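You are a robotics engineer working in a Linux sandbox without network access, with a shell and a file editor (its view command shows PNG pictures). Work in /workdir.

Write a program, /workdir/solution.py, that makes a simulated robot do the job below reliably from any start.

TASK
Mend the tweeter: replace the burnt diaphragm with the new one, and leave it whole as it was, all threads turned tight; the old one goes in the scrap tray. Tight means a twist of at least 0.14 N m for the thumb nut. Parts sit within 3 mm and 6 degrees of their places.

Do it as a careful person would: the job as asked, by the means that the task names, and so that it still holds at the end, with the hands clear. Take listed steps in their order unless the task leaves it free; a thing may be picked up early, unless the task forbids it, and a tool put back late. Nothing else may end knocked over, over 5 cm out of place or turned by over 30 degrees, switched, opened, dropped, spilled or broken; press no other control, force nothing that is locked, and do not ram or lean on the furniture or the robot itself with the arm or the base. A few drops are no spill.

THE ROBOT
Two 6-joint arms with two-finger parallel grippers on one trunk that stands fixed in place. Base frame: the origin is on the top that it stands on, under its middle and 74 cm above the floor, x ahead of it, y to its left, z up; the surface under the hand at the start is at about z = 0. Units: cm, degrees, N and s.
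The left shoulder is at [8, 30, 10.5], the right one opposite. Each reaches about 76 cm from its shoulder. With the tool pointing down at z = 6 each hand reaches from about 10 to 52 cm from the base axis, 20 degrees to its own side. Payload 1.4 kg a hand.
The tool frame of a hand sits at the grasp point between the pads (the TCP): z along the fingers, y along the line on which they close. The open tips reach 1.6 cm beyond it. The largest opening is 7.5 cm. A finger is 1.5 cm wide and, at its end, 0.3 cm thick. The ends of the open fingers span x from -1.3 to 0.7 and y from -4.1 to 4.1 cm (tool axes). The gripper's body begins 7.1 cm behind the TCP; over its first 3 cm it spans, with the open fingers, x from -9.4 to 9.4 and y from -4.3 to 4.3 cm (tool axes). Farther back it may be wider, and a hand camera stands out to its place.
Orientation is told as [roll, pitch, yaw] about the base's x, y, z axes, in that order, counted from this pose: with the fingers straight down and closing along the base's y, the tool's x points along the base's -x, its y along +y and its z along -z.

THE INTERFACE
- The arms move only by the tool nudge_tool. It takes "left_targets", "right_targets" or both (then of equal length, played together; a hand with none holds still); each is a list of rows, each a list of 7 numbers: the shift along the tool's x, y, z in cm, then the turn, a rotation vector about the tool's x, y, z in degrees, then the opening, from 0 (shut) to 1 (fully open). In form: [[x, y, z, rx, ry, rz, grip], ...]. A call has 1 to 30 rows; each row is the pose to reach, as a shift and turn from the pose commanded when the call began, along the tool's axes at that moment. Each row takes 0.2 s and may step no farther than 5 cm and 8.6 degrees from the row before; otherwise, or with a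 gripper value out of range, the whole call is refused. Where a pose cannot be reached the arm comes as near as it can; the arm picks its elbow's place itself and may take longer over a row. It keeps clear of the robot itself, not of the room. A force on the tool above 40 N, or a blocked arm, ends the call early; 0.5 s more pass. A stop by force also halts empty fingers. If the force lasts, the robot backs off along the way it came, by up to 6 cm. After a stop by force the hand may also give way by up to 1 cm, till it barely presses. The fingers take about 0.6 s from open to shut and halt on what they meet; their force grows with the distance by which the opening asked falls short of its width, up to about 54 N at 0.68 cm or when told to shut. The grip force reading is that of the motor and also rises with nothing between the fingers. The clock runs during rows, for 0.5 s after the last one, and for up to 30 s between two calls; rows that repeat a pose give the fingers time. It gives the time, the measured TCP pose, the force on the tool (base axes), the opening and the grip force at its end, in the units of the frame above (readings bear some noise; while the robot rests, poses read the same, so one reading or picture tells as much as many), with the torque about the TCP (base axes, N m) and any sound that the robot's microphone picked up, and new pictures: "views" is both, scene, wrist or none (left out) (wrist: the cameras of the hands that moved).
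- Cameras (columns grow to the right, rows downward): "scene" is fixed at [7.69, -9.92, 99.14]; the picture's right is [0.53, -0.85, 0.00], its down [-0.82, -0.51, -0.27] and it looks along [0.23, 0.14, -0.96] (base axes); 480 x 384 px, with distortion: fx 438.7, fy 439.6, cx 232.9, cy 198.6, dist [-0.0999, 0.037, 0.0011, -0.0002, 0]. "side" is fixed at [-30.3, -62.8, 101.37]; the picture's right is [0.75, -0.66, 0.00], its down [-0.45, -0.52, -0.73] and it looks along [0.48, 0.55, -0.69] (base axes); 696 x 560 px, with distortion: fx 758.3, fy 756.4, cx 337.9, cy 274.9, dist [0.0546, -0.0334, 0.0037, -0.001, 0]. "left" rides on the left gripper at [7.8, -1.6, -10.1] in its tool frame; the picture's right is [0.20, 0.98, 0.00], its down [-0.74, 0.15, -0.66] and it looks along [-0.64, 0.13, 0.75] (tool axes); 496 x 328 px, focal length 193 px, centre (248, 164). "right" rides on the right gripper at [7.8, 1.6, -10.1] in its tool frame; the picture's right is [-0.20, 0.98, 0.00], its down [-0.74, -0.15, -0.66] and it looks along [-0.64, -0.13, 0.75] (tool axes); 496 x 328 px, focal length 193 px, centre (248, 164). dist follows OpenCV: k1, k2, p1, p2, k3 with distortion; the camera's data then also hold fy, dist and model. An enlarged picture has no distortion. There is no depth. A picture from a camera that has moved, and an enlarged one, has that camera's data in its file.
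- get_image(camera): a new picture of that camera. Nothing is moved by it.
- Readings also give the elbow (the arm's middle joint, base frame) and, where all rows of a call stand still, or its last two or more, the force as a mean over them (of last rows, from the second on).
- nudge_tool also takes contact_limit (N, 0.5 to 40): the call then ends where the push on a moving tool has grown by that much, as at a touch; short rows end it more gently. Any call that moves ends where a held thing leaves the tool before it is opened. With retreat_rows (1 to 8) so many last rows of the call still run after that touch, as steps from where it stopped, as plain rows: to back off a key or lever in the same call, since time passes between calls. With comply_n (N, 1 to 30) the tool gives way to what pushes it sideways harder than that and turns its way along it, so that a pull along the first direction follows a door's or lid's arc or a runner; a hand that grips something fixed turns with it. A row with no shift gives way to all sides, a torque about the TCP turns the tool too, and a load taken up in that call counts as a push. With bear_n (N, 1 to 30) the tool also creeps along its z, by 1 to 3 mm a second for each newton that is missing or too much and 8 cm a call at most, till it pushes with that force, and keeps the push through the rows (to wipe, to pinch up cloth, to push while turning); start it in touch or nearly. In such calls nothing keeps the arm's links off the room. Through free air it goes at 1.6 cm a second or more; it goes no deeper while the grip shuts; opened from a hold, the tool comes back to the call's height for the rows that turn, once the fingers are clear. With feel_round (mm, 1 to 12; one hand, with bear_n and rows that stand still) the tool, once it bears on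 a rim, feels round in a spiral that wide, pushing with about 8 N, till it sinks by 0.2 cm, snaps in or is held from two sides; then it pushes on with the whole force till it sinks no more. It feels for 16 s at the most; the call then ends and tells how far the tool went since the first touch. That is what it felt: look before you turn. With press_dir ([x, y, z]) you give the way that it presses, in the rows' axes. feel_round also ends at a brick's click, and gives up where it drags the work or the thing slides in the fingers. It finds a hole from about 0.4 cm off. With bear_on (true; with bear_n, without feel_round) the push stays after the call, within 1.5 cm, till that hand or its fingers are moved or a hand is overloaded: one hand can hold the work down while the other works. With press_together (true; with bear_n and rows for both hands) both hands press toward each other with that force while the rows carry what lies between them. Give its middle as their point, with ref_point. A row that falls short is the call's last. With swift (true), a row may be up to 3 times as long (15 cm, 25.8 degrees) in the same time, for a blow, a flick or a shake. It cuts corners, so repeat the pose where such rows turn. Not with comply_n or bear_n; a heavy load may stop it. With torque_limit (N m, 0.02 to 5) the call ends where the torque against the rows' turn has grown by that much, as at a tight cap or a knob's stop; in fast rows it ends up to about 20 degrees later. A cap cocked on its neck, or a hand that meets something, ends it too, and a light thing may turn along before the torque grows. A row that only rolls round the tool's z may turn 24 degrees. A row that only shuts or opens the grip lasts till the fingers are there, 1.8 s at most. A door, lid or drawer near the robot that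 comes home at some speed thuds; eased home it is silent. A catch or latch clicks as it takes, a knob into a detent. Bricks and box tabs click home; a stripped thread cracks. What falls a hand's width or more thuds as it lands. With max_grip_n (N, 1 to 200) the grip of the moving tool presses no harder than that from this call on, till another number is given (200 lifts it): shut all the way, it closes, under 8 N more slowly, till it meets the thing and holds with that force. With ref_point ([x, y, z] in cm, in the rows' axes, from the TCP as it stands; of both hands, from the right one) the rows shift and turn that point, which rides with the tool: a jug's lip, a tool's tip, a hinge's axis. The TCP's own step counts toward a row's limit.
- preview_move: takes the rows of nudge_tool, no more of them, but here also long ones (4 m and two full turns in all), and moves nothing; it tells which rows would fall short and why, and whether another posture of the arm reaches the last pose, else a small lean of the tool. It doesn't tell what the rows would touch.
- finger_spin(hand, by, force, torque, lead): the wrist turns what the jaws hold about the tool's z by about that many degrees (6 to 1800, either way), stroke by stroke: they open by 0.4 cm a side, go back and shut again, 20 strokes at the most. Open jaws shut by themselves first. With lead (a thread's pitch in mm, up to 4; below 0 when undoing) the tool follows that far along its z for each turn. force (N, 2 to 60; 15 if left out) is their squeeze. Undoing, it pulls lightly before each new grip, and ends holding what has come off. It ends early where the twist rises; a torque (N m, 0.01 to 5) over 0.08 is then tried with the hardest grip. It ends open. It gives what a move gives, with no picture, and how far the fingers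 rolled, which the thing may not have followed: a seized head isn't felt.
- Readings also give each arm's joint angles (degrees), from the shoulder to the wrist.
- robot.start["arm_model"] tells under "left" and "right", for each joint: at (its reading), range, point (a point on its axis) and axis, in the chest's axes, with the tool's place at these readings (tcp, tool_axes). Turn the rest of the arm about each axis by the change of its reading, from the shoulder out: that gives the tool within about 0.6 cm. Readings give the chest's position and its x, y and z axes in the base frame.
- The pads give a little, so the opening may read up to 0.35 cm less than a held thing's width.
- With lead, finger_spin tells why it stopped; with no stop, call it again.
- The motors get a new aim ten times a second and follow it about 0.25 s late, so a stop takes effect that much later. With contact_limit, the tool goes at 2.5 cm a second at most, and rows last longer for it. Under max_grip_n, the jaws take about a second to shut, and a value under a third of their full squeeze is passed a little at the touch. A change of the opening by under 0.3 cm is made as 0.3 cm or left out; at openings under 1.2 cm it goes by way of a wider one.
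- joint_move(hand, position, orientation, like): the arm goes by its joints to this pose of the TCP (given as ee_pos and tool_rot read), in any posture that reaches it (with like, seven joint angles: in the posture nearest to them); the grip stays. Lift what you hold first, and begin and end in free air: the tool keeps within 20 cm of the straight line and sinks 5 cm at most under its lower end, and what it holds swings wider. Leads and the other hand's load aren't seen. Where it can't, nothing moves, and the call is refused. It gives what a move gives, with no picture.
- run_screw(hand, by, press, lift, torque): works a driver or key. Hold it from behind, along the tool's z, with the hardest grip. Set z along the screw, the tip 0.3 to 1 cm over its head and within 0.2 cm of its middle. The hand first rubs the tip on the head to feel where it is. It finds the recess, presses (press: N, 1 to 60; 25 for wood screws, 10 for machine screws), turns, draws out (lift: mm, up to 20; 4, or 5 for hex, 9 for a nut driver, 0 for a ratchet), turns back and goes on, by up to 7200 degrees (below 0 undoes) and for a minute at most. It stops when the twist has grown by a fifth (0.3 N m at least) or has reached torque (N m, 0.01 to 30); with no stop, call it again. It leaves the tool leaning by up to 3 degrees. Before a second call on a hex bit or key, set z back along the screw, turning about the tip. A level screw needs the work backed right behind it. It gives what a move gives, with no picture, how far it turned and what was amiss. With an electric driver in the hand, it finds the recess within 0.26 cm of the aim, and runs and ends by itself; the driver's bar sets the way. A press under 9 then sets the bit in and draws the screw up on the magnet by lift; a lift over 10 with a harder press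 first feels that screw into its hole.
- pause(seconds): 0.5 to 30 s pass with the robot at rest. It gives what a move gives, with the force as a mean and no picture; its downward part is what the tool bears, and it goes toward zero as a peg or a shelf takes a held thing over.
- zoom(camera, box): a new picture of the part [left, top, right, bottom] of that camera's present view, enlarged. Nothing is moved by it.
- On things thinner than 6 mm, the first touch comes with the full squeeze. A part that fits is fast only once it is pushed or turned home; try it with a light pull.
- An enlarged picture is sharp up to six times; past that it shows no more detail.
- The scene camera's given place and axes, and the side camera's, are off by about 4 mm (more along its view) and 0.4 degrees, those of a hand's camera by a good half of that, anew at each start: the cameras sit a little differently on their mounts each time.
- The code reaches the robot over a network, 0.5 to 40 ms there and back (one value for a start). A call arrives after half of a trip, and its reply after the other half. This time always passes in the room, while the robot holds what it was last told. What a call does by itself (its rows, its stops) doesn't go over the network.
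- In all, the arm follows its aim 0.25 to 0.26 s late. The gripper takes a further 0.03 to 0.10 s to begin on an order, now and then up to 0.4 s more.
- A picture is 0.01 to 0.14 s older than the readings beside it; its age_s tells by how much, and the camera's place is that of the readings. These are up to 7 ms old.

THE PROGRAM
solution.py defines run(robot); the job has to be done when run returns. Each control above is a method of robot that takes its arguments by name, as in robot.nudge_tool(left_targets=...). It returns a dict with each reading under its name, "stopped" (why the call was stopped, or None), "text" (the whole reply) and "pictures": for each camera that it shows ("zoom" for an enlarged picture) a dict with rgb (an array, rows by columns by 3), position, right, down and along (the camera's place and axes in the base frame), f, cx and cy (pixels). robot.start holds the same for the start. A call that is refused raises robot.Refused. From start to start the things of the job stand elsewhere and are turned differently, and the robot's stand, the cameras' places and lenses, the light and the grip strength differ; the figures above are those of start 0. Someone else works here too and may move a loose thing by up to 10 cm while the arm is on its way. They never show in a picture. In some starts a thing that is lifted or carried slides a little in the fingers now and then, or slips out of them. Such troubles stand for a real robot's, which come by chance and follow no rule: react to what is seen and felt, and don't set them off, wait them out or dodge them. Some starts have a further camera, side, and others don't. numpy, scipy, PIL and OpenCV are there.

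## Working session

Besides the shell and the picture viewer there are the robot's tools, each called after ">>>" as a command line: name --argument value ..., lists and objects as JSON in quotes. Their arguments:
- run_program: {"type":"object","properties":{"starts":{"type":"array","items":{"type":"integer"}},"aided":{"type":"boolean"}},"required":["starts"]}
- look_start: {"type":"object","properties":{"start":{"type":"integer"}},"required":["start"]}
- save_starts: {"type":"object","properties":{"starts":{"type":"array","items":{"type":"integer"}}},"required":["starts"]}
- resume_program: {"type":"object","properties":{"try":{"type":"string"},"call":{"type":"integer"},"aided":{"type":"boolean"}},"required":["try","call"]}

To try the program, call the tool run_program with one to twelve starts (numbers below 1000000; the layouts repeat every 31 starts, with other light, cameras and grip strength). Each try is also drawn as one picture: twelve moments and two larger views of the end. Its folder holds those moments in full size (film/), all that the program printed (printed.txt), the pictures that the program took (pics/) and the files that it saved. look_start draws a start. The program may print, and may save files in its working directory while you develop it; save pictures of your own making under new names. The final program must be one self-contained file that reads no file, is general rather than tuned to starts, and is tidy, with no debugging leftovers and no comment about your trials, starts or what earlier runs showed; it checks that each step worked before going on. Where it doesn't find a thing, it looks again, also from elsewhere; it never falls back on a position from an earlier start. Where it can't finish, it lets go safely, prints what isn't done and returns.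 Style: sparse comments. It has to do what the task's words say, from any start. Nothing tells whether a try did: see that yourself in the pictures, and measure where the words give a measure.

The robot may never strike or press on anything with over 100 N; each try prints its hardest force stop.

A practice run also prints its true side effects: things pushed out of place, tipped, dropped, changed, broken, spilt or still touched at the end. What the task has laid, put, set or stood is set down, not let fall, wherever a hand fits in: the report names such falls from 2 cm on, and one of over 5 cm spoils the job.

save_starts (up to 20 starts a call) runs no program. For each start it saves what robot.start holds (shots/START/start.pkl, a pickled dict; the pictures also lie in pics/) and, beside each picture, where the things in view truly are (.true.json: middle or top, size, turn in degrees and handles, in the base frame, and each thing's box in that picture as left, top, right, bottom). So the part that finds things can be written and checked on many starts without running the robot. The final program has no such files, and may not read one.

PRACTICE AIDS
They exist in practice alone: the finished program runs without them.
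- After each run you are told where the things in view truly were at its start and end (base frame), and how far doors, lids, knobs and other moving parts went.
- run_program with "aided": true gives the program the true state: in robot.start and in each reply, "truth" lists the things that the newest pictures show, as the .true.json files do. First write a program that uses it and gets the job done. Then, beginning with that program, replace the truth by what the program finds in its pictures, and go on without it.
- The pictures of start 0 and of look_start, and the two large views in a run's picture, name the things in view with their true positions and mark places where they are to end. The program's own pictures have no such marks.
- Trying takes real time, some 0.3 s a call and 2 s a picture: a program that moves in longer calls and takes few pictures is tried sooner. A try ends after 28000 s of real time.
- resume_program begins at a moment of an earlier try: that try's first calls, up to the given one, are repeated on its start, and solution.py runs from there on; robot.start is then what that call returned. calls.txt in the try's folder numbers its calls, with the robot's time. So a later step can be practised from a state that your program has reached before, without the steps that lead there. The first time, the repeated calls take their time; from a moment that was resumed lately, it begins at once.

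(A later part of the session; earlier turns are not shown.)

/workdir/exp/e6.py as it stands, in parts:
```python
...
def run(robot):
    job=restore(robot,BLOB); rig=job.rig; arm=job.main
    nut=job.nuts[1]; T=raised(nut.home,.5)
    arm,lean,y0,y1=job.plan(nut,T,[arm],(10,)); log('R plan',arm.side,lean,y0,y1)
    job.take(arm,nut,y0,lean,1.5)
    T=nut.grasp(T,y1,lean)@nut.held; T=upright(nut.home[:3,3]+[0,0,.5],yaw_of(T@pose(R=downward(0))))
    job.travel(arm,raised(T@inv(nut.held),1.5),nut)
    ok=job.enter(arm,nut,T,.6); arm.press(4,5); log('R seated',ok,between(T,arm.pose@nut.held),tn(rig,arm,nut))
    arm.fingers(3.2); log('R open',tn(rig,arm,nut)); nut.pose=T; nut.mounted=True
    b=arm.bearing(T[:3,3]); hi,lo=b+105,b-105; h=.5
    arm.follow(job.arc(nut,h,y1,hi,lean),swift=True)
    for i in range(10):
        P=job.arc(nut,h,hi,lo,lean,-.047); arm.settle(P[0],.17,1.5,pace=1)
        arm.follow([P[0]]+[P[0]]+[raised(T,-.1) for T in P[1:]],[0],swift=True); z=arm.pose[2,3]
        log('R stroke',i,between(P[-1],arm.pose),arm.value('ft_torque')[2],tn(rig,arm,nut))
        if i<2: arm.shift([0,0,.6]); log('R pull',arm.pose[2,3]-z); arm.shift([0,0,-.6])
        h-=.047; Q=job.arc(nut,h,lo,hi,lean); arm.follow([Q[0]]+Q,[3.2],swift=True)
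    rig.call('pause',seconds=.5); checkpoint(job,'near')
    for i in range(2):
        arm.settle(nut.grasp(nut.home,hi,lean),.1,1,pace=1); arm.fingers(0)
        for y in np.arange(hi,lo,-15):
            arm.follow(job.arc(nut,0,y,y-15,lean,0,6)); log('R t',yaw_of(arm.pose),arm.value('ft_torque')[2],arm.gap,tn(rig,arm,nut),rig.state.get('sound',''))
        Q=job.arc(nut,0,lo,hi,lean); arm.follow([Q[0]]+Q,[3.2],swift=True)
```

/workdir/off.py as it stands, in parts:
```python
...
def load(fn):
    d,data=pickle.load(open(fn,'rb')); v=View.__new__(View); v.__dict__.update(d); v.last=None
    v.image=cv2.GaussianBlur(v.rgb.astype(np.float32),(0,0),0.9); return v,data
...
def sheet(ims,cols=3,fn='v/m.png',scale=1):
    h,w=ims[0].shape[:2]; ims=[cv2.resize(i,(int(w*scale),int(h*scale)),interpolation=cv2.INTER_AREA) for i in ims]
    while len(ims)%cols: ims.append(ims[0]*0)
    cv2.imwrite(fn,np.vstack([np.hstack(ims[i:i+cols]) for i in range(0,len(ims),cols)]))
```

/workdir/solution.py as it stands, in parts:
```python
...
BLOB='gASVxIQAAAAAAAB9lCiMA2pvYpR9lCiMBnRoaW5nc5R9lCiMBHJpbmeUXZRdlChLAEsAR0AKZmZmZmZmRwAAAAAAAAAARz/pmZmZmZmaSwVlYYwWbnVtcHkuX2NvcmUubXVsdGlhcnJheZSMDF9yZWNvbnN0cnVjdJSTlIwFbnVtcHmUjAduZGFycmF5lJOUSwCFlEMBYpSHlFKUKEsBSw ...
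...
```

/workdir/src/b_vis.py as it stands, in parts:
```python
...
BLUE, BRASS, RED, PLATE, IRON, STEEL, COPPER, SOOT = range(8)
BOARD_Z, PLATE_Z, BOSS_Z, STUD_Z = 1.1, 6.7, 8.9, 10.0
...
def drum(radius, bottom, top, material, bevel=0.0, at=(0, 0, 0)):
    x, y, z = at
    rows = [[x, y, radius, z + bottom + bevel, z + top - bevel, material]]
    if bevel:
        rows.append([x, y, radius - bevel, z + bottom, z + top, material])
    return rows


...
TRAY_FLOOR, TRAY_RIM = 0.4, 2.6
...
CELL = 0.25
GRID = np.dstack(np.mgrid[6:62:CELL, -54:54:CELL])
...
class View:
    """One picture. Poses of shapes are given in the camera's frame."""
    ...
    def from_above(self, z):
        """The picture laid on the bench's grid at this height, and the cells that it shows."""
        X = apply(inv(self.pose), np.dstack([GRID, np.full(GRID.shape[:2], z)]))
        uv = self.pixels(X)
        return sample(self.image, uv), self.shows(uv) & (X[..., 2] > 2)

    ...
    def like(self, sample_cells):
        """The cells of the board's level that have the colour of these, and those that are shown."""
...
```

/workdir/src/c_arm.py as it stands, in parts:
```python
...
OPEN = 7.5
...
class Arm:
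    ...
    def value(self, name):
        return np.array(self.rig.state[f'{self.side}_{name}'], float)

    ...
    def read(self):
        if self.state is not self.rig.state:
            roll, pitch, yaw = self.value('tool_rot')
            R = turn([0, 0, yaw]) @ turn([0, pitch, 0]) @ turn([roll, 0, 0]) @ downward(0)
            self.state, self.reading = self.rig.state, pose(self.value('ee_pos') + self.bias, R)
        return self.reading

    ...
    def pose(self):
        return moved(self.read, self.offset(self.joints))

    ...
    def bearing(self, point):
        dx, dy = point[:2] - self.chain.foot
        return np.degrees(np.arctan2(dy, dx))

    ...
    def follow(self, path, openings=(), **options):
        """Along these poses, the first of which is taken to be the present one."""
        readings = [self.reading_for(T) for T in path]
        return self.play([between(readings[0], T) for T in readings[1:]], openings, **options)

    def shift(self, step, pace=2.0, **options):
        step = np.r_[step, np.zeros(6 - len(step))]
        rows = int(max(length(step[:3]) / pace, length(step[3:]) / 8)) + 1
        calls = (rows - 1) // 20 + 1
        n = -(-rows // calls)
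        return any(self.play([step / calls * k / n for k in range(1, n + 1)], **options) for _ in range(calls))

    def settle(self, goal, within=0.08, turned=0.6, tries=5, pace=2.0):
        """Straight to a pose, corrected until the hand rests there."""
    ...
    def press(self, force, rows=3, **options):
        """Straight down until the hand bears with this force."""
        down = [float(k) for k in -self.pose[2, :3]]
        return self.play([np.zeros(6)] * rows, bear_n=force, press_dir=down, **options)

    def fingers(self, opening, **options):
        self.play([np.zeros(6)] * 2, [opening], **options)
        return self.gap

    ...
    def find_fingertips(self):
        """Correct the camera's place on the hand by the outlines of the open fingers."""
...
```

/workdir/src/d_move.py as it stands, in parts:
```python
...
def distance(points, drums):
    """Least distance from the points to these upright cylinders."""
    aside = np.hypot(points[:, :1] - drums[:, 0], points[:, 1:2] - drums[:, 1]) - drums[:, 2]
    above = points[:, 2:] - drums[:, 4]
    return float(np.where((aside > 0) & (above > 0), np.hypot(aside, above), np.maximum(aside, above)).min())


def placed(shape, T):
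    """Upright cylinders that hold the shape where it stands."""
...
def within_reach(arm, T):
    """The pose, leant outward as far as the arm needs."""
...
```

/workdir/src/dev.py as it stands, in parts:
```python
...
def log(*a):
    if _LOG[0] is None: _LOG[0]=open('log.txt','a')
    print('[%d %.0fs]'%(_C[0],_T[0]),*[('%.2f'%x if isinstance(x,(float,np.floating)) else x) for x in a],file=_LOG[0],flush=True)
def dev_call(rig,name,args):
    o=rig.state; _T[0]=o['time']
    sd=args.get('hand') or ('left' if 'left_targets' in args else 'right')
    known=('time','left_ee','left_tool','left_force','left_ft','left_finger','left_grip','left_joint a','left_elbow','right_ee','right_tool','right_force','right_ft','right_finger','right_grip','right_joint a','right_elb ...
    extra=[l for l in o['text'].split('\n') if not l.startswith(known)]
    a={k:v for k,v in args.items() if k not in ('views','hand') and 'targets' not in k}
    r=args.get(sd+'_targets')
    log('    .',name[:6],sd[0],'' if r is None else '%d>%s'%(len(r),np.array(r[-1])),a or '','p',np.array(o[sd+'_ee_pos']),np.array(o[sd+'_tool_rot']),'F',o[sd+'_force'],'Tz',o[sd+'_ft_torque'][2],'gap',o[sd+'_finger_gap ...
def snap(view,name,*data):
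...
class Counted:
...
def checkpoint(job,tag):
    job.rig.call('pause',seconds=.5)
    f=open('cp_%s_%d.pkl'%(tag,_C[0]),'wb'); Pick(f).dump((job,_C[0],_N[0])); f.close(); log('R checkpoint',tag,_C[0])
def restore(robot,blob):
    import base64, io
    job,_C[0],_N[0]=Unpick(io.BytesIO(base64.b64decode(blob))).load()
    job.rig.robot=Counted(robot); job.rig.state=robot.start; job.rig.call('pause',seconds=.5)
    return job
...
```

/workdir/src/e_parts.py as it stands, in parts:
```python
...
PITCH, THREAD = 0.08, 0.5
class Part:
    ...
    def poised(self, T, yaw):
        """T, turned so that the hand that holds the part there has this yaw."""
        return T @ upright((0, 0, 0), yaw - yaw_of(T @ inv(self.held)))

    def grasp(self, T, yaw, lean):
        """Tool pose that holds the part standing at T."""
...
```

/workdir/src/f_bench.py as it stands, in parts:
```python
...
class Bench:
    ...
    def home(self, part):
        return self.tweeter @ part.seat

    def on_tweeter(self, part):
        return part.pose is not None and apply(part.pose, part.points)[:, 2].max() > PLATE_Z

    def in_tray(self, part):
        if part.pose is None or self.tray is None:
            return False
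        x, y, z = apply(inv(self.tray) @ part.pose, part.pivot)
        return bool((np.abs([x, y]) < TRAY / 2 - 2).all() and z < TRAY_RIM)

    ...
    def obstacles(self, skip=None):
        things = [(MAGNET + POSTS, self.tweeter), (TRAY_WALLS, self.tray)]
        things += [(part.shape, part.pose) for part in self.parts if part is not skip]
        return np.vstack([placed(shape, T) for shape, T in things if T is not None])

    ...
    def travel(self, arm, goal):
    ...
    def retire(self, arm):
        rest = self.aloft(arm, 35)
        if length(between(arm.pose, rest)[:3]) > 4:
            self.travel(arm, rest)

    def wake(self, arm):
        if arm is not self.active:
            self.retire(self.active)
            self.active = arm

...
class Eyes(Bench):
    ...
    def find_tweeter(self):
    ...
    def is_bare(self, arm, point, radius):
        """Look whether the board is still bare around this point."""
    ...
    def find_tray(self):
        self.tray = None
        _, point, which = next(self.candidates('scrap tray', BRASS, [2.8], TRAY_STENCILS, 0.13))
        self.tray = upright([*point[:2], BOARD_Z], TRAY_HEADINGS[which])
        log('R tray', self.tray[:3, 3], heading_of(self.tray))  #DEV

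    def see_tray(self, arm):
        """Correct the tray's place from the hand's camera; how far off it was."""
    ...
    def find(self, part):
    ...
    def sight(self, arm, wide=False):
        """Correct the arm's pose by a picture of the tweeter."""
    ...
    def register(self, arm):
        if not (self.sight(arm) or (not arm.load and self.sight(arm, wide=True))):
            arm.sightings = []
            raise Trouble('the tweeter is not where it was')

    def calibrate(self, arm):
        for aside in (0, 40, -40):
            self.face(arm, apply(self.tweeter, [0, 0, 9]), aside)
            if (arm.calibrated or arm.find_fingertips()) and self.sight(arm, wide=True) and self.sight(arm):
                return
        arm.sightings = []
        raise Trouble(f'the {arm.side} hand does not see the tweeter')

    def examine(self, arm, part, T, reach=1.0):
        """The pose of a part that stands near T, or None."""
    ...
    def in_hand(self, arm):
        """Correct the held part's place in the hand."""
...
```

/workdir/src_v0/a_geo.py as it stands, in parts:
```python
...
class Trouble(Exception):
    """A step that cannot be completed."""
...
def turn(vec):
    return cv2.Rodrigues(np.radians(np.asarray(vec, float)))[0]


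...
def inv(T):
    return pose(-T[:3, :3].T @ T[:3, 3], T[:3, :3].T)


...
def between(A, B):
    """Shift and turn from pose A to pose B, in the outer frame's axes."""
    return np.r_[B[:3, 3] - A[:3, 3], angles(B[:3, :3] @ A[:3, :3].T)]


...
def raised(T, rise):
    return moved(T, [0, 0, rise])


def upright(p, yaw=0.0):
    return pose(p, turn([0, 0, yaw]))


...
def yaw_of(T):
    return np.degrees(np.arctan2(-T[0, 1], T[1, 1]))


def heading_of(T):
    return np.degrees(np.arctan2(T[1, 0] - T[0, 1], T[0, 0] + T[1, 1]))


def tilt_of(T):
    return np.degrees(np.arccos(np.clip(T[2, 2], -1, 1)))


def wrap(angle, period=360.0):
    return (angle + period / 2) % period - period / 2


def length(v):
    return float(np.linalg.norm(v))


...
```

```bash
cd /workdir; cat > src/g_hands.py <<'EOF'


# ---------------------------------------------------------------- handling

ROLLS = np.arange(-90, 91, 7.5)
STANDOFF = 4.5


class Hands(Eyes):
    """Taking parts up, carrying them and setting them down."""

    def merits(self, arm, part, T, yaws, lean=None):
        """How well the hand is placed at each yaw on the part standing at T."""
        room = self.room(part.spread, skip=part, level=T[2, 3] + part.tips - 0.05)
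        rise = part.depth + 1 if T[2, 3] > PLATE_Z - 1 else 2.5
        favourite = (0, 60, -60)[part.misses % 3]
        merits = np.full(len(yaws), -np.inf)
        for k, yaw in enumerate(yaws):
            G = part.grasp(T, yaw, lean)
            slack = arm.slack(G)
            slack = min(slack, arm.slack(raised(G, rise)) + 1) if slack > 2.5 else slack
            clear = min(room(raised(G, h)) for h in (0, 1.5, 3)) if slack > 2.5 else 0
            if clear > 0.25:
                roll = wrap(yaw - arm.bearing(G[:3, 3]))
                merits[k] = 4 * np.sqrt(min(clear, 2.0)) + 0.15 * min(slack, 8) - abs(roll - favourite) / 60
        return merits

    def plan(self, part, goal):
        """Arm, lean and yaw with which the part is best taken up and brought to the goal; None if with none."""
        plans = []
        for arm in self.arms:
            yaws = arm.bearing(part.pose[:3, 3]) + ROLLS
            for lean in (10, 15, 20, 25, 30, 36):
                merits = self.merits(arm, part, part.pose, yaws, lean)
                if goal is not None and merits.max() > -np.inf:
                    if part is self.cover:
                        merits += self.merits(arm, part, goal, yaws + heading_of(goal) - heading_of(part.pose), lean)
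                    else:
                        merits += self.merits(arm, part, goal, arm.bearing(goal[:3, 3]) + ROLLS, lean).max()
                if merits.max() > -np.inf:
                    merit = merits.max() - lean / 15 + (arm is self.main) + (arm is self.active) / 2
                    plans.append((merit, arm, lean, yaws[merits.argmax()]))
                if sum(plan[1] is arm for plan in plans) == 3:
                    break
        return max(plans, key=lambda plan: plan[0])[1:] if plans else None

    def poise(self, arm, T):
        """T, turned as it suits the hand that holds the part, and the merit of that."""
        yaws = arm.bearing(T[:3, 3]) + ROLLS
        merits = self.merits(arm, arm.load, T, yaws)
        return arm.load.poised(T, yaws[merits.argmax()]), merits.max()

    def hover(self, arm, G, height=STANDOFF):
        above = within_reach(arm, raised(G, height))
        if above is None:
            raise Trouble('the hand cannot reach there')
        self.travel(arm, above)

    def confirm(self, arm, part, reach=1.0):
        """Measure the part's place again; how far off it was."""
        if part.mounted:
            self.register(arm)
            return 0.0
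        before, part.pose = part.pose, self.examine(arm, part, part.pose, reach)
        if part.pose is None:
            raise Trouble(f'the {part.name} is not where it was')
        return length(between(before, part.pose)[:2])

    def take(self, part, goal=None):
        """Close a hand on the part and lift it; that hand's arm."""
        for _ in range(3):
            plan = self.plan(part, goal) or self.plan(part, None)
            if plan is None:
                raise Trouble(f'no hand can take the {part.name}')
            arm, lean, yaw = plan
            log('R plan', part.name, arm.side, lean, yaw - arm.bearing(part.pose[:3, 3]))  #DEV
            self.wake(arm)
            arm.fingers(part.spread)
            self.hover(arm, part.grasp(part.pose, yaw, lean))
            if self.confirm(arm, part, 2.2) < 0.7:
                break
        arm.settle(raised(part.grasp(part.pose, yaw, lean), 1.5), 0.25, 0.8, pace=1.5)
        self.confirm(arm, part)
        for _ in range(2):
            arm.settle(part.grasp(part.pose, yaw, lean), 0.1, 0.7, pace=1)
            if self.confirm(arm, part) < 0.2:
                break
        log('R took', part.name, between(part.grasp(part.pose, yaw, lean), arm.pose))  #DEV
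        arm.fingers(0, max_grip_n=part.force)
        self.expect_grip(arm, part)
        rise = part.depth + 1 if self.on_tweeter(part) else 1.5
        self.lift(arm, part, inv(arm.pose) @ part.pose, rise)
        return arm

    def expect_grip(self, arm, part):
        if abs(arm.gap - part.width) > 0.45:
            part.misses += 1
            part.pose, part.mounted = None, False
            arm.fingers(max(part.spread, arm.gap + 0.5))
            raise Trouble(f'the fingers missed the {part.name}')

    def lift(self, arm, part, held, rise):
        arm.load, part.held, part.pose = part, held, None
        part.mounted = part.tight = False
        arm.shift([0, 0, rise], pace=0.6)
        self.in_hand(arm)

    def let_go(self, arm, T):
        part, arm.load = arm.load, None
        part.pose, part.held = T, None
        arm.fingers(part.spread)
        arm.shift([0, 0, 2.5], pace=1.3)

    def set_down(self, arm, T):
        part = arm.load
        self.in_hand(arm)
        arm.settle(raised(T @ inv(part.held), 0.9), 0.2, 1.0)
        for _ in range(3):
            arm.press(3, 8)
            above = (arm.pose @ part.held)[2, 3] - T[2, 3]
            log('R down', part.name, between(T, arm.pose @ part.held))  #DEV
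            if above < 0.7:
                break
        self.let_go(arm, raised(T, above))
        self.confirm(arm, part)

    def spots(self, part, drums, near):
        """Places on the bare board with room for the part, nearest first."""
        clear = cv2.distanceTransform(np.uint8(self.bare), cv2.DIST_L2, 5)[::5, ::5] * CELL
        places = GRID[::5, ::5][clear > max(part.radius + 0.5, 3)]
        for place in sorted(places, key=lambda place: length(place - near[:2])):
            if distance(np.r_[place, 0][None], drums) > part.radius + (1 if part is self.cover else 2.5):
                yield upright(np.r_[place, BOARD_Z + part.foot])

    def spot(self, arm):
        """Where the held part is best put aside. Room is kept for the cover while it is on."""
        part, drums = arm.load, self.obstacles()
        near = (arm.pose[:3, 3] + self.tweeter[:3, 3]) / 2 + turn([0, 0, arm.bearing(self.tweeter[:3, 3])]) @ [-3, 0, 0]
        if self.cover.mounted and not self.new.mounted:
            kept = next(self.spots(self.cover, drums, np.r_[arm.chain.foot] * 0.2 + self.tweeter[:2, 3] * 0.8), None)
            drums = drums if kept is None else np.r_[drums, placed(drum(6, 0, 3, BLUE), kept)]
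        best = None, -np.inf
        for k, T in enumerate(self.spots(part, drums, near)):
            best = max(best, self.poise(arm, T), key=lambda option: option[1])
            if best[1] > 6 - k / 20:
                break
        if best[0] is None:
            raise Trouble(f'there is no room to put the {part.name} down')
        log('R spot', part.name, best[0][:3, 3] - self.tweeter[:3, 3], best[1], k)  #DEV
        return best[0]

    def park(self, arm):
        """Put the held part down on the board."""
        for _ in range(4):
            T = self.spot(arm)
            self.hover(arm, T @ inv(arm.load.held))
            if self.is_bare(arm, T[:3, 3], max(arm.load.radius, 2.2)):
                break
        self.set_down(arm, T)

    def height(self, arm, T):
        """How far the held part is above T, by fresh pictures."""
        self.sight(arm)
        self.in_hand(arm)
        return (arm.pose @ arm.load.held)[2, 3] - T[2, 3]

    def enter(self, arm, T):
        """Slide the held part straight down into its seat T."""
        part = arm.load
        for attempt in range(4):
            for within in (0.2, 0.06):
                arm.settle(raised(T @ inv(part.held), part.depth + 0.25 + 2 * within), within, 6 * within)
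                self.height(arm, T)
            arm.settle(raised(T @ inv(part.held), part.depth + 0.25), 0.05, 0.4, 6)
            log('R above', part.name, between(raised(T, part.depth), arm.pose @ part.held))  #DEV
            arm.shift([0, 0, -0.8], pace=0.2)
            sunk = part.depth - self.height(arm, T)
            log('R enter', part.name, between(raised(T, part.depth), arm.pose @ part.held), arm.value('force'))  #DEV
            if sunk < 0.3 and attempt:
                arm.press(6, 3, feel_round=3)
                sunk = part.depth - self.height(arm, T)
                log('R felt', part.name, between(raised(T, part.depth), arm.pose @ part.held), self.rig.state['stopped'])  #DEV
            if sunk > 0.3:
                break
            arm.shift([0, 0, 1.0])
        else:
            part.misses += 1
            raise Trouble(f'the {part.name} does not enter its seat')
        for height in np.arange(part.depth - 1.3, 0.2, -0.85):
            arm.settle(raised(T @ inv(part.held), height), 0.3, 2, tries=1, pace=0.5)
        for force in (4, 8):
            arm.press(force, 6)
            height = self.height(arm, T)
            log('R seated', part.name, between(T, arm.pose @ part.held))  #DEV
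            if height < 0.2:
                return
        raise Trouble(f'the {part.name} does not go home')

    def sits(self, arm, part, play=0.0):
        """Look whether the part is in its seat, or at most this much above it."""
        T = part.pose
        self.register(arm)
        seen = self.examine(arm, part, T)
        if seen is None:
            return False
        off = inv(self.home(part)) @ seen
        log('R sits', part.name, off[:3, 3], tilt_of(off))  #DEV
        return length(off[:2, 3]) < 0.25 and off[2, 3] < 0.22 + play and tilt_of(off) < 4 + 12 * play
EOF
cat > src/h_job.py <<'EOF'


# ---------------------------------------------------------------- the job

class Job(Hands):
    """The steps of the repair, each chosen by the state of the bench."""

    def get_bearings(self):
        for arm in self.arms:
            arm.sightings = []
            if not arm.calibrated:
                arm.find_fingertips()
        self.find_tweeter()
        if self.tray is None:
            self.find_tray()
        if self.new.pose is None:
            self.find(self.new)
        other, self.main = sorted(self.arms, key=lambda arm: -length(arm.chain.foot - self.tweeter[:2, 3]))
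        for arm in (other, self.main):
            self.calibrate(arm)

    def sweep(self, arm, nut):
        """Lean, least yaw and greatest yaw of the longest strokes on this nut."""
        top = raised(self.home(nut), 1.7)
        ahead, best = arm.bearing(top[:3, 3]), None
        for lean in (10, 7, 13, 4, 16, 20, 24):
            ends = []
            for sign in (-1, 1):
                rolls = sign * np.arange(0, 113, 7)
                reached = np.cumprod([arm.slack(nut.grasp(top, ahead + roll, lean)) > 1.5 for roll in rolls]).sum()
                ends.append(ahead + sign * 7 * (reached - 1))
            if ends[1] - ends[0] > (best[2] - best[1] + 15 if best else 50):
                best = lean, *ends
            if best and best[2] - best[1] > 200:
                break
        if best is None:
            raise Trouble(f'the hand cannot turn the {nut.name}')
        log('R sweep', nut.name, best[0], best[1] - ahead, best[2] - ahead)  #DEV
        return best

    def arc(self, nut, lean, start, end, above=0.0, rise=0.0, step=20):
        shares = np.linspace(0, 1, int(abs(end - start) / step) + 2)
        return [nut.grasp(raised(nut.pose, above + rise * u), start + (end - start) * u, lean) for u in shares]

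    def straddle(self, arm, nut, lean, yaws):
        """Bring the open fingers over the nut, with a look at each of these yaws."""
        self.wake(arm)
        arm.fingers(nut.spread)
        self.hover(arm, nut.grasp(nut.pose, yaws[0], lean), 2.5)
        self.register(arm)
        arm.settle(nut.grasp(raised(nut.pose, 1.2), yaws[0], lean), 0.2, 1.5, 2)
        for start, end in zip(yaws, yaws[1:]):
            arm.follow(self.arc(nut, lean, start, end, 1.2), swift=True)
            self.register(arm)

    def swing_back(self, arm, nut, lean, yaw):
        """Open the fingers and roll them round the nut to this yaw."""
        ahead = arm.bearing(nut.pose[:3, 3])
        path = self.arc(nut, lean, ahead + wrap(yaw_of(arm.pose) - ahead), yaw)
        above = raised(path[0], arm.pose[2, 3] - path[0][2, 3])
        arm.follow([above, above, *path], [nut.spread], swift=True)

    def unscrew(self, nut):
        arm = self.main
        lean, low, high = self.sweep(arm, nut)
        self.straddle(arm, nut, lean, (high, (low + high) / 2, low))
        rise = PITCH * (high - low) / 360
        for stroke in range(int(3600 / (high - low))):
            arm.settle(nut.grasp(nut.pose, low, lean), 0.17, 1.5, pace=1)
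            path = self.arc(nut, lean, low, high, rise=rise)
            arm.follow([path[0], *path, raised(path[-1], 0.5)], [0], swift=True, max_grip_n=nut.force + 15 * (not stroke))
            self.expect_grip(arm, nut)
            nut.pose = raised(nut.pose, min(rise, self.home(nut)[2, 3] + THREAD - nut.pose[2, 3]))
            log('R stroke', nut.name, stroke, arm.pose[2, 3] - path[-1][2, 3], arm.gap)  #DEV
            pulled = 0.5
            if arm.pose[2, 3] - path[-1][2, 3] > 0.27:
                arm.shift([0, 0, 0.6])
                pulled += 0.6
                if arm.pose[2, 3] - path[-1][2, 3] > 0.75:
                    return self.lift(arm, nut, inv(path[-1]) @ nut.pose, 0.3)
            path = self.arc(nut, lean, high, low)
            arm.follow([raised(path[0], pulled), path[0], *path], [0, nut.spread], swift=True)
        raise Trouble(f'the {nut.name} does not come off')

    def screw_down(self, nut, running):
        """Quick strokes while the nut runs, then a slow one to the full twist."""
        arm = self.main
        lean, low, high = self.sweep(arm, nut)
        self.straddle(arm, nut, lean, ((low + high) / 2, high))
        for _ in range(int(3600 / (high - low)) + 4):
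            arm.settle(nut.grasp(nut.pose, high, lean), 0.17, 1.5, pace=1)
            if running:
                drop = min(PITCH * (high - low) / 360, nut.pose[2, 3] - self.home(nut)[2, 3])
                path = self.arc(nut, lean, high, low, -0.1, -drop)
                stopped = arm.follow([raised(path[0], 0.1)] * 2 + path[1:], [0], swift=True, torque_limit=0.15, max_grip_n=22)
                nut.pose = raised(nut.pose, -drop)
            else:
                arm.fingers(0, max_grip_n=45)
                stopped = arm.follow(self.arc(nut, lean, high, max(low, high - 75), step=3), torque_limit=TWIST)
            log('R screw', nut.name, running, yaw_of(arm.pose) - high, arm.value('ft_torque')[2], arm.gap, nut.pose[2, 3], (stopped or '')[:60])  #DEV
            self.expect_grip(arm, nut)
            self.swing_back(arm, nut, lean, high)
            resisted = 'torque' in (stopped or '')
            if resisted and not running:
                arm.shift([0, 0, 1.5])
                return True
            running = not resisted
        arm.shift([0, 0, 1.5])
        return False

    def tighten(self, nut):
        firm = self.screw_down(nut, running=not nut.tight)
        nut.pose = self.home(nut)
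        if not (firm and self.sits(self.main, nut)):
            self.unscrew(nut)
            raise Trouble(f'the {nut.name} did not run down true')
        nut.tight += 1

    def put_aside(self, part):
        if part in self.nuts and part.mounted:
            self.unscrew(part)
        else:
            self.take(part)
        self.park(self.active)

    def scrap(self):
        self.find_tray()
        rest = pose([0, 0, TRAY_FLOOR + self.old.foot])
        arm = self.take(self.old, self.tray @ rest)
        for _ in range(4):
            T, merit = self.poise(arm, self.tray @ rest)
            if merit == -np.inf:
                raise Trouble('the hand cannot reach into the scrap tray')
            self.hover(arm, T @ inv(self.old.held), 6)
            if self.see_tray(arm) < 0.8:
                return self.set_down(arm, self.poise(arm, self.tray @ rest)[0])
        raise Trouble('the scrap tray is not seen clearly')

    def fit(self, part):
        play = THREAD if part in self.nuts else 0.0
        T = raised(self.home(part), play)
        arm = self.take(part, T)
        T, merit = (T, self.merits(arm, part, T, [yaw_of(T @ inv(part.held))])[0]) if part is self.cover else self.poise(arm, T)
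        if merit == -np.inf:
            raise Trouble(f'the hand cannot bring the {part.name} to its seat')
        self.hover(arm, T @ inv(part.held))
        self.register(arm)
        self.in_hand(arm)
        self.enter(arm, T)
        self.let_go(arm, T)
        part.mounted = True
        if not self.sits(arm, part, play):
            part.pose, part.mounted = None, False
            raise Trouble(f'the {part.name} is not in its seat')

    def advance(self):
        """Take the next step; False when none is left."""
        missing = [part for part in self.parts if part.pose is None]
        if self.active.load:
            self.park(self.active)
        elif not all(arm.sightings for arm in self.arms):
            self.get_bearings()
        elif self.tray is None:
            self.find_tray()
        elif missing:
            self.find(missing[0])
        else:
            return self.repair()
        return True

    def repair(self):
        outside = sorted(self.nuts, key=lambda nut: length(self.home(nut)[:2, 3] - self.main.chain.foot))
        outside += [] if self.new.mounted else [self.cover]
        in_the_way = [part for part in outside if self.on_tweeter(part)]
        nut = min(self.nuts, key=lambda nut: (nut.tight, not self.on_tweeter(nut)))
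        if in_the_way and not (self.new.mounted and self.cover.mounted):
            self.put_aside(in_the_way[0])
        elif not self.in_tray(self.old):
            self.scrap()
        elif not self.new.mounted:
            self.fit(self.new)
        elif not self.cover.mounted:
            self.fit(self.cover)
        elif not nut.mounted:
            self.fit(nut)
        elif nut.tight < 2:
            self.tighten(nut)
        else:
            return False
        return True

    def back_off(self):
        arm = self.active
        if arm.load is None and arm.opening < arm.gap + 0.5:
            arm.fingers(min(OPEN, arm.gap + 1.4))
        if arm.pose[2, 3] < 14:
            arm.shift([0, 0, arm.load.depth + 1 if arm.load else 2.5], pace=0.8)

    def left_undone(self):
        checks = [('the burnt diaphragm is not in the scrap tray', self.in_tray(self.old))]
        checks += [(f'the {part.name} is not in place', part.mounted) for part in (self.new, self.cover)]
        checks += [(f'the {nut.name} is not tight', nut.tight and self.new.mounted) for nut in self.nuts]
        return [text for text, holds in checks if not holds]


TWIST = 0.25


def run(robot):
    job = Job(robot)
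    job = restore(robot, BLOB) if 'BLOB' in globals() else Job(Counted(robot))  #DEV
    troubles = 0
    for _ in range(80):
        try:
            dev_step(job)  #DEV
            if not job.advance():
                break
        except Trouble as trouble:
            print(f'{trouble}')
            log('R TROUBLE', trouble)  #DEV
            troubles += 1
            if troubles > 3:
                break
            job.back_off()
    for arm in job.arms:
        job.retire(arm)
    undone = job.left_undone()
    print('Not done: ' + '; '.join(undone) if undone else 'The tweeter is mended.')
EOF
cat >> src/dev.py <<'EOF'
def dev_step(job):
    if job.tray is not None: checkpoint(job,'s')
EOF
cat > mk.sh <<'EOF'
#!/bin/bash
cd /workdir; cat src/a_geo.py src/dev.py src/b_vis.py src/c_arm.py src/d_move.py src/e_parts.py src/f_bench.py src/g_hands.py src/h_job.py "$@" > solution.py; python3 -m py_compile solution.py
EOF
sed -i "s#^exec(.*#exec(''.join(open('src/'+f+'.py').read() for f in 'a_geo dev b_vis c_arm d_move e_parts f_bench g_hands h_job'.split()))#" off.py
./mk.sh; python3 -m pyflakes solution.py 2>/dev/null | head
cat > t.py <<'EOF'
exec(open('off.py').read())
import json
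ims=[]
for s in range(31):
    st=pickle.load(open(f'shots/{s}/start.pkl','rb'))
    T=[t for t in json.load(open(f'shots/{s}/pics/000_scene.true.json'))['things'] if t['name']=='tweeter magnet'][0]
    beside=np.abs(np.linalg.norm(GRID-T['centre'][:2],axis=2)-10)<3
    v=View(st['pictures']['scene']); like,shown=v.like(beside)
    bare=cv2.morphologyEx(np.uint8(like),cv2.MORPH_OPEN,np.ones((5,5)))
    reg=cv2.connectedComponents(bare)[1]; c=np.bincount(reg[beside],minlength=2); b=reg==1+c[1:].argmax()
    print(s,round(np.percentile(GRID[b][:,0],99.5)-T['centre'][0],1),int(b.sum()/16),end=' | ')
    im=v.from_above(1.1)[0][:,:,::-1].astype(np.uint8); im[b]=im[b]//2+np.uint8([0,110,0]); im[(bare>0)&~b]=(255,0,0); ims.append(im[::-1,::-1])
sheet(ims[:30],5,scale=.65)
EOF
python3 t.py
```

```text
0 14.0 1428 | 1 12.3 1113 | 2 12.6 1049 | 3 12.3 736 | 4 12.8 781 | 5 13.8 1193 | 6 13.0 1130 | 7 13.0 1230 | 8 14.0 1016 | 9 13.0 747 | 10 14.5 937 | 11 14.3 1073 | 12 13.8 1177 | 13 13.0 1305 | 14 14.6 1164 | 15 13.5 1373 | 16 13.3 1338 | 17 12.3 1085 | 18 13.8 1299 | 19 14.3 1175 | 20 13.3 1131 | 21 12.3 951 | 22 12.8 908 | 23 12.5 1115 | 24 12.8 1199 | 25 12.0 1083 | 26 13.3 940 | 27 13.8 895 | 28 12.6 1055 | 29 13.8 1317 | 30 14.5 1090 | 
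```

View /workdir/v/m.png

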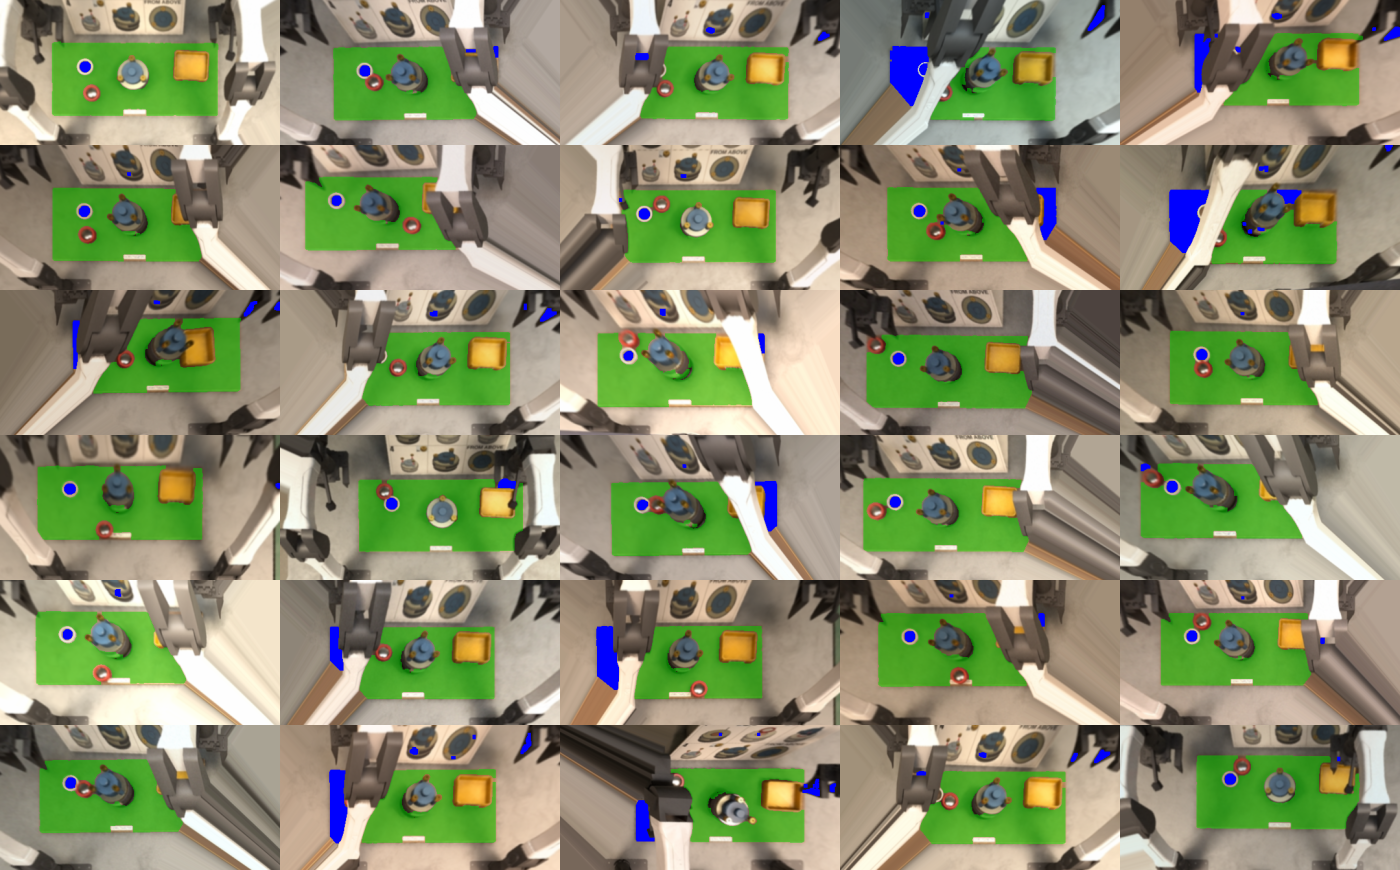

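```bash
cd /workdir; ./mk.sh
```

```text
(no output)
```

>>> run_program --starts '[0,3,10,13,21,27]'

```text
start 0: the program ran to its end; ended at 540 s after 343 calls; force stops 1, the hardest at 42 N; side effects: none; picture: runs/018_start0/film.png
truly, at the start (base frame, cm): new diaphragm middle [25.0, 18.8, 2.1], turned -33.0 degrees; back cover middle [32.0, 2.5, 8.5], turned -90.0 degrees; thumb nut middle [28.9, -1.5, 9.6], turned -90.0 degrees; thumb nut middle [35.8, 2.5, 9.6], turned -90.0 degrees; thumb nut middle [28.9, 6.5, 9.6], turned -90.0 degrees; scrap tray top [35.2, -19.0, 1.5], turned -93.0 degrees; scrap tray middle [35.2, -19.0, 2.4], turned -93.0 degrees; tweeter magnet middle [31.2, 2.5, 5.6], turned -90.0 degrees; tweeter leaflet middle [57.8, 5.0, 13.3], turned -90.0 degrees; brown job board middle [30.7, 2.5, 1.0], turned -90.0 degrees
truly, at the end (base frame, cm): new diaphragm middle [31.2, 2.4, 7.1], turned -5.0 degrees; back cover middle [32.0, 2.5, 8.5], turned -90.0 degrees; thumb nut middle [47.4, 0.3, 0.7], turned -169.0 degrees; thumb nut middle [49.2, 14.0, 0.7], turned -110.0 degrees; thumb nut middle [43.5, 2.6, 1.8], turned -135.0 degrees; burnt diaphragm middle [35.4, -19.0, 2.5], turned -86.0 degrees; scrap tray top [35.2, -19.0, 1.5], turned -93.0 degrees; scrap tray middle [35.2, -19.0, 2.4], turned -93.0 degrees; tweeter magnet middle [31.2, 2.5, 5.6], turned -90.0 degrees; brown job board middle [30.7, 2.5, 1.0], turned -90.0 degrees
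the thumb nut 1 is not where it was
no hand can take the thumb nut 1
no hand can take the thumb nut 1
no hand can take the thumb nut 1
Not done: the thumb nut 1 is not tight; the thumb nut 2 is not tight; the thumb nut 3 is not tight

start 3: the program ran to its end; ended at 767 s after 509 calls; force stops 1, the hardest at 40 N; side effects: none; picture: runs/018_start3/film.png
truly, at the start (base frame, cm): new diaphragm middle [26.1, 14.7, 2.1], turned -71.0 degrees; back cover middle [32.0, 2.5, 8.5], turned -90.0 degrees; thumb nut middle [28.9, -1.5, 9.6], turned -90.0 degrees; thumb nut middle [35.8, 2.5, 9.6], turned -90.0 degrees; thumb nut middle [28.9, 6.5, 9.6], turned -90.0 degrees; scrap tray top [35.2, -19.0, 1.5], turned -93.0 degrees; scrap tray middle [35.2, -19.0, 2.4], turned -93.0 degrees; tweeter magnet middle [31.2, 2.5, 5.6], turned -90.0 degrees; brown job board middle [30.7, 2.5, 1.0], turned -90.0 degrees; tweeter leaflet middle [57.0, 1.0, 13.3], turned -91.0 degrees
truly, at the end (base frame, cm): back cover middle [32.1, 2.5, 8.5], turned -90.0 degrees; thumb nut middle [13.5, 0.2, 0.7], turned -138.0 degrees; thumb nut middle [35.8, 2.5, 9.6], turned 173.0 degrees; thumb nut middle [28.9, 6.5, 9.6], turned -162.0 degrees; burnt diaphragm middle [36.5, -22.5, 3.2], turned -101.0 degrees; scrap tray top [35.3, -19.2, 1.5], turned -94.0 degrees; scrap tray middle [35.3, -19.2, 2.4], turned -94.0 degrees; tweeter magnet middle [31.2, 2.5, 5.6], turned -90.0 degrees; brown job board middle [30.7, 2.5, 1.0], turned -90.0 degrees
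the thumb nut 1 is not where it was
the burnt diaphragm is not where it was
the fingers missed the thumb nut 1
no hand can take the thumb nut 3
Not done: the thumb nut 3 is not tight

start 10: the program ran to its end; ended at 632 s after 408 calls; force stops 0; side effects: none; picture: runs/018_start10/film.png
truly, at the start (base frame, cm): new diaphragm middle [33.4, 5.6, 2.1], turned -32.0 degrees; back cover middle [37.0, -7.5, 8.5], turned -90.0 degrees; thumb nut middle [33.9, -11.5, 9.6], turned -90.0 degrees; thumb nut middle [40.8, -7.5, 9.6], turned -90.0 degrees; thumb nut middle [33.9, -3.5, 9.6], turned -90.0 degrees; scrap tray top [37.1, -20.9, 1.5], turned 4.0 degrees; scrap tray middle [37.1, -20.9, 2.4], turned 4.0 degrees; tweeter magnet middle [36.2, -7.5, 5.6], turned -90.0 degrees; brown job board middle [35.7, -7.5, 1.0], turned -90.0 degrees; tweeter leaflet middle [61.4, -6.8, 13.3], turned -90.0 degrees
truly, at the end (base frame, cm): new diaphragm middle [36.3, -7.5, 7.1], turned -86.0 degrees; back cover middle [37.0, -7.6, 8.5], turned -90.0 degrees; thumb nut middle [18.5, -8.3, 0.7], turned -77.0 degrees; thumb nut middle [40.8, -7.5, 9.6], turned -147.0 degrees; thumb nut middle [15.9, -4.7, 0.7], turned -104.0 degrees; burnt diaphragm middle [37.2, -20.9, 2.5], turned 2.0 degrees; scrap tray top [37.1, -20.9, 1.5], turned 4.0 degrees; scrap tray middle [37.1, -20.9, 2.4], turned 4.0 degrees; tweeter magnet middle [36.2, -7.5, 5.6], turned -90.0 degrees; brown job board middle [35.7, -7.5, 1.0], turned -90.0 degrees
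the fingers missed the back cover
no hand can take the thumb nut 2
no hand can take the thumb nut 2
no hand can take the thumb nut 2
Not done: the thumb nut 2 is not tight; the thumb nut 3 is not tight

start 13: the program ran to its end; ended at 419 s after 315 calls; force stops 1, the hardest at 58 N; side effects: none; picture: runs/018_start13/film.png
truly, at the start (base frame, cm): new diaphragm middle [40.1, 39.7, 2.1], turned 12.0 degrees; back cover middle [32.0, 12.5, 8.5], turned -90.0 degrees; thumb nut middle [28.9, 8.5, 9.6], turned -90.0 degrees; thumb nut middle [35.8, 12.5, 9.6], turned -90.0 degrees; thumb nut middle [28.9, 16.5, 9.6], turned -90.0 degrees; scrap tray top [35.2, -9.0, 1.5], turned -93.0 degrees; tweeter magnet middle [31.2, 12.5, 5.6], turned -90.0 degrees; brown job board middle [30.7, 12.5, 1.0], turned -90.0 degrees; tweeter leaflet middle [57.9, 13.1, 13.3], turned -90.0 degrees; scrap tray middle [35.2, -9.0, 2.4], turned -93.0 degrees
truly, at the end (base frame, cm): new diaphragm middle [40.1, 39.7, 2.1], turned 12.0 degrees; back cover middle [12.7, 16.8, 2.4], turned -122.0 degrees; thumb nut middle [13.9, 8.5, 0.7], turned -163.0 degrees; thumb nut middle [13.9, 3.3, 0.7], turned -167.0 degrees; thumb nut middle [22.6, 31.2, 1.8], turned -87.0 degrees; burnt diaphragm middle [31.3, 12.5, 7.1], turned -90.0 degrees; scrap tray top [35.2, -9.0, 1.5], turned -93.0 degrees; tweeter magnet middle [31.2, 12.5, 5.6], turned -90.0 degrees; brown job board middle [30.7, 12.5, 1.0], turned -90.0 degrees; scrap tray middle [35.2, -9.0, 2.4], turned -93.0 degrees; valve carton middle [16.2, -80.8, 1.2], turned -10.0 degrees
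the thumb nut 2 is not where it was
the back cover is not where it was
the back cover is nowhere to be seen
the back cover is nowhere to be seen
Not done: the burnt diaphragm is not in the scrap tray; the new diaphragm is not in place; the back cover is not in place; the thumb nut 1 is not tight; the thumb nut 2 is not tight; the thumb nut 3 is not tight

start 21: the program ran to its end; ended at 572 s after 365 calls; force stops 0; side effects: none; picture: runs/018_start21/film.png
truly, at the start (base frame, cm): new diaphragm middle [33.7, 14.3, 2.1], turned 143.0 degrees; back cover middle [32.0, 2.5, 8.5], turned -90.0 degrees; thumb nut middle [28.9, -1.5, 9.6], turned -90.0 degrees; thumb nut middle [35.8, 2.5, 9.6], turned -90.0 degrees; thumb nut middle [28.9, 6.5, 9.6], turned -90.0 degrees; scrap tray top [35.2, -19.0, 1.5], turned -93.0 degrees; scrap tray middle [35.2, -19.0, 2.4], turned -93.0 degrees; tweeter magnet middle [31.2, 2.5, 5.6], turned -90.0 degrees; brown job board middle [30.7, 2.5, 1.0], turned -90.0 degrees; tweeter leaflet middle [56.5, 3.0, 13.3], turned -91.0 degrees
truly, at the end (base frame, cm): new diaphragm middle [31.3, 2.5, 7.1], turned 162.0 degrees; back cover middle [32.1, 2.5, 8.5], turned -90.0 degrees; thumb nut middle [21.4, -3.8, 1.8], turned -110.0 degrees; thumb nut middle [35.8, 2.5, 9.6], turned -71.0 degrees; thumb nut middle [30.7, 7.5, 7.6], turned -9.0 degrees; burnt diaphragm middle [35.6, -18.9, 2.5], turned -84.0 degrees; scrap tray top [35.2, -19.0, 1.5], turned -93.0 degrees; scrap tray middle [35.2, -19.0, 2.4], turned -93.0 degrees; tweeter magnet middle [31.2, 2.5, 5.6], turned -90.0 degrees; brown job board middle [30.7, 2.5, 1.0], turned -90.0 degrees
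the thumb nut 2 slipped out of the fingers
no hand can take the thumb nut 2
no hand can take the thumb nut 2
no hand can take the thumb nut 2
Not done: the thumb nut 2 is not tight; the thumb nut 3 is not tight

start 27: the program ran to its end; ended at 869 s after 569 calls; force stops 0; side effects: none; picture: runs/018_start27/film.png
truly, at the start (base frame, cm): new diaphragm middle [40.3, 10.4, 2.2], turned -115.0 degrees; back cover middle [32.0, -7.5, 8.5], turned -90.0 degrees; thumb nut middle [28.9, -11.5, 9.6], turned -90.0 degrees; thumb nut middle [35.8, -7.5, 9.6], turned -90.0 degrees; thumb nut middle [28.9, -3.5, 9.6], turned -90.0 degrees; scrap tray top [35.2, -29.0, 1.5], turned -93.0 degrees; scrap tray middle [35.2, -29.0, 2.4], turned -93.0 degrees; tweeter magnet middle [31.2, -7.5, 5.6], turned -90.0 degrees; brown job board middle [30.7, -7.5, 1.0], turned -90.0 degrees; tweeter leaflet middle [57.9, -7.5, 13.3], turned -90.0 degrees
truly, at the end (base frame, cm): new diaphragm middle [31.2, -7.6, 7.1], turned -86.0 degrees; back cover middle [32.1, -7.5, 8.5], turned -90.0 degrees; thumb nut middle [28.9, -11.5, 9.6], turned -149.0 degrees; thumb nut middle [35.8, -7.5, 9.6], turned -154.0 degrees; thumb nut middle [28.9, -3.5, 9.6], turned -137.0 degrees; burnt diaphragm middle [35.2, -28.9, 2.5], turned -92.0 degrees; scrap tray top [35.2, -29.0, 1.5], turned -93.0 degrees; scrap tray middle [35.2, -29.0, 2.4], turned -93.0 degrees; tweeter magnet middle [31.2, -7.5, 5.6], turned -90.0 degrees; brown job board middle [30.7, -7.5, 1.0], turned -90.0 degrees
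The tweeter is mended.
```

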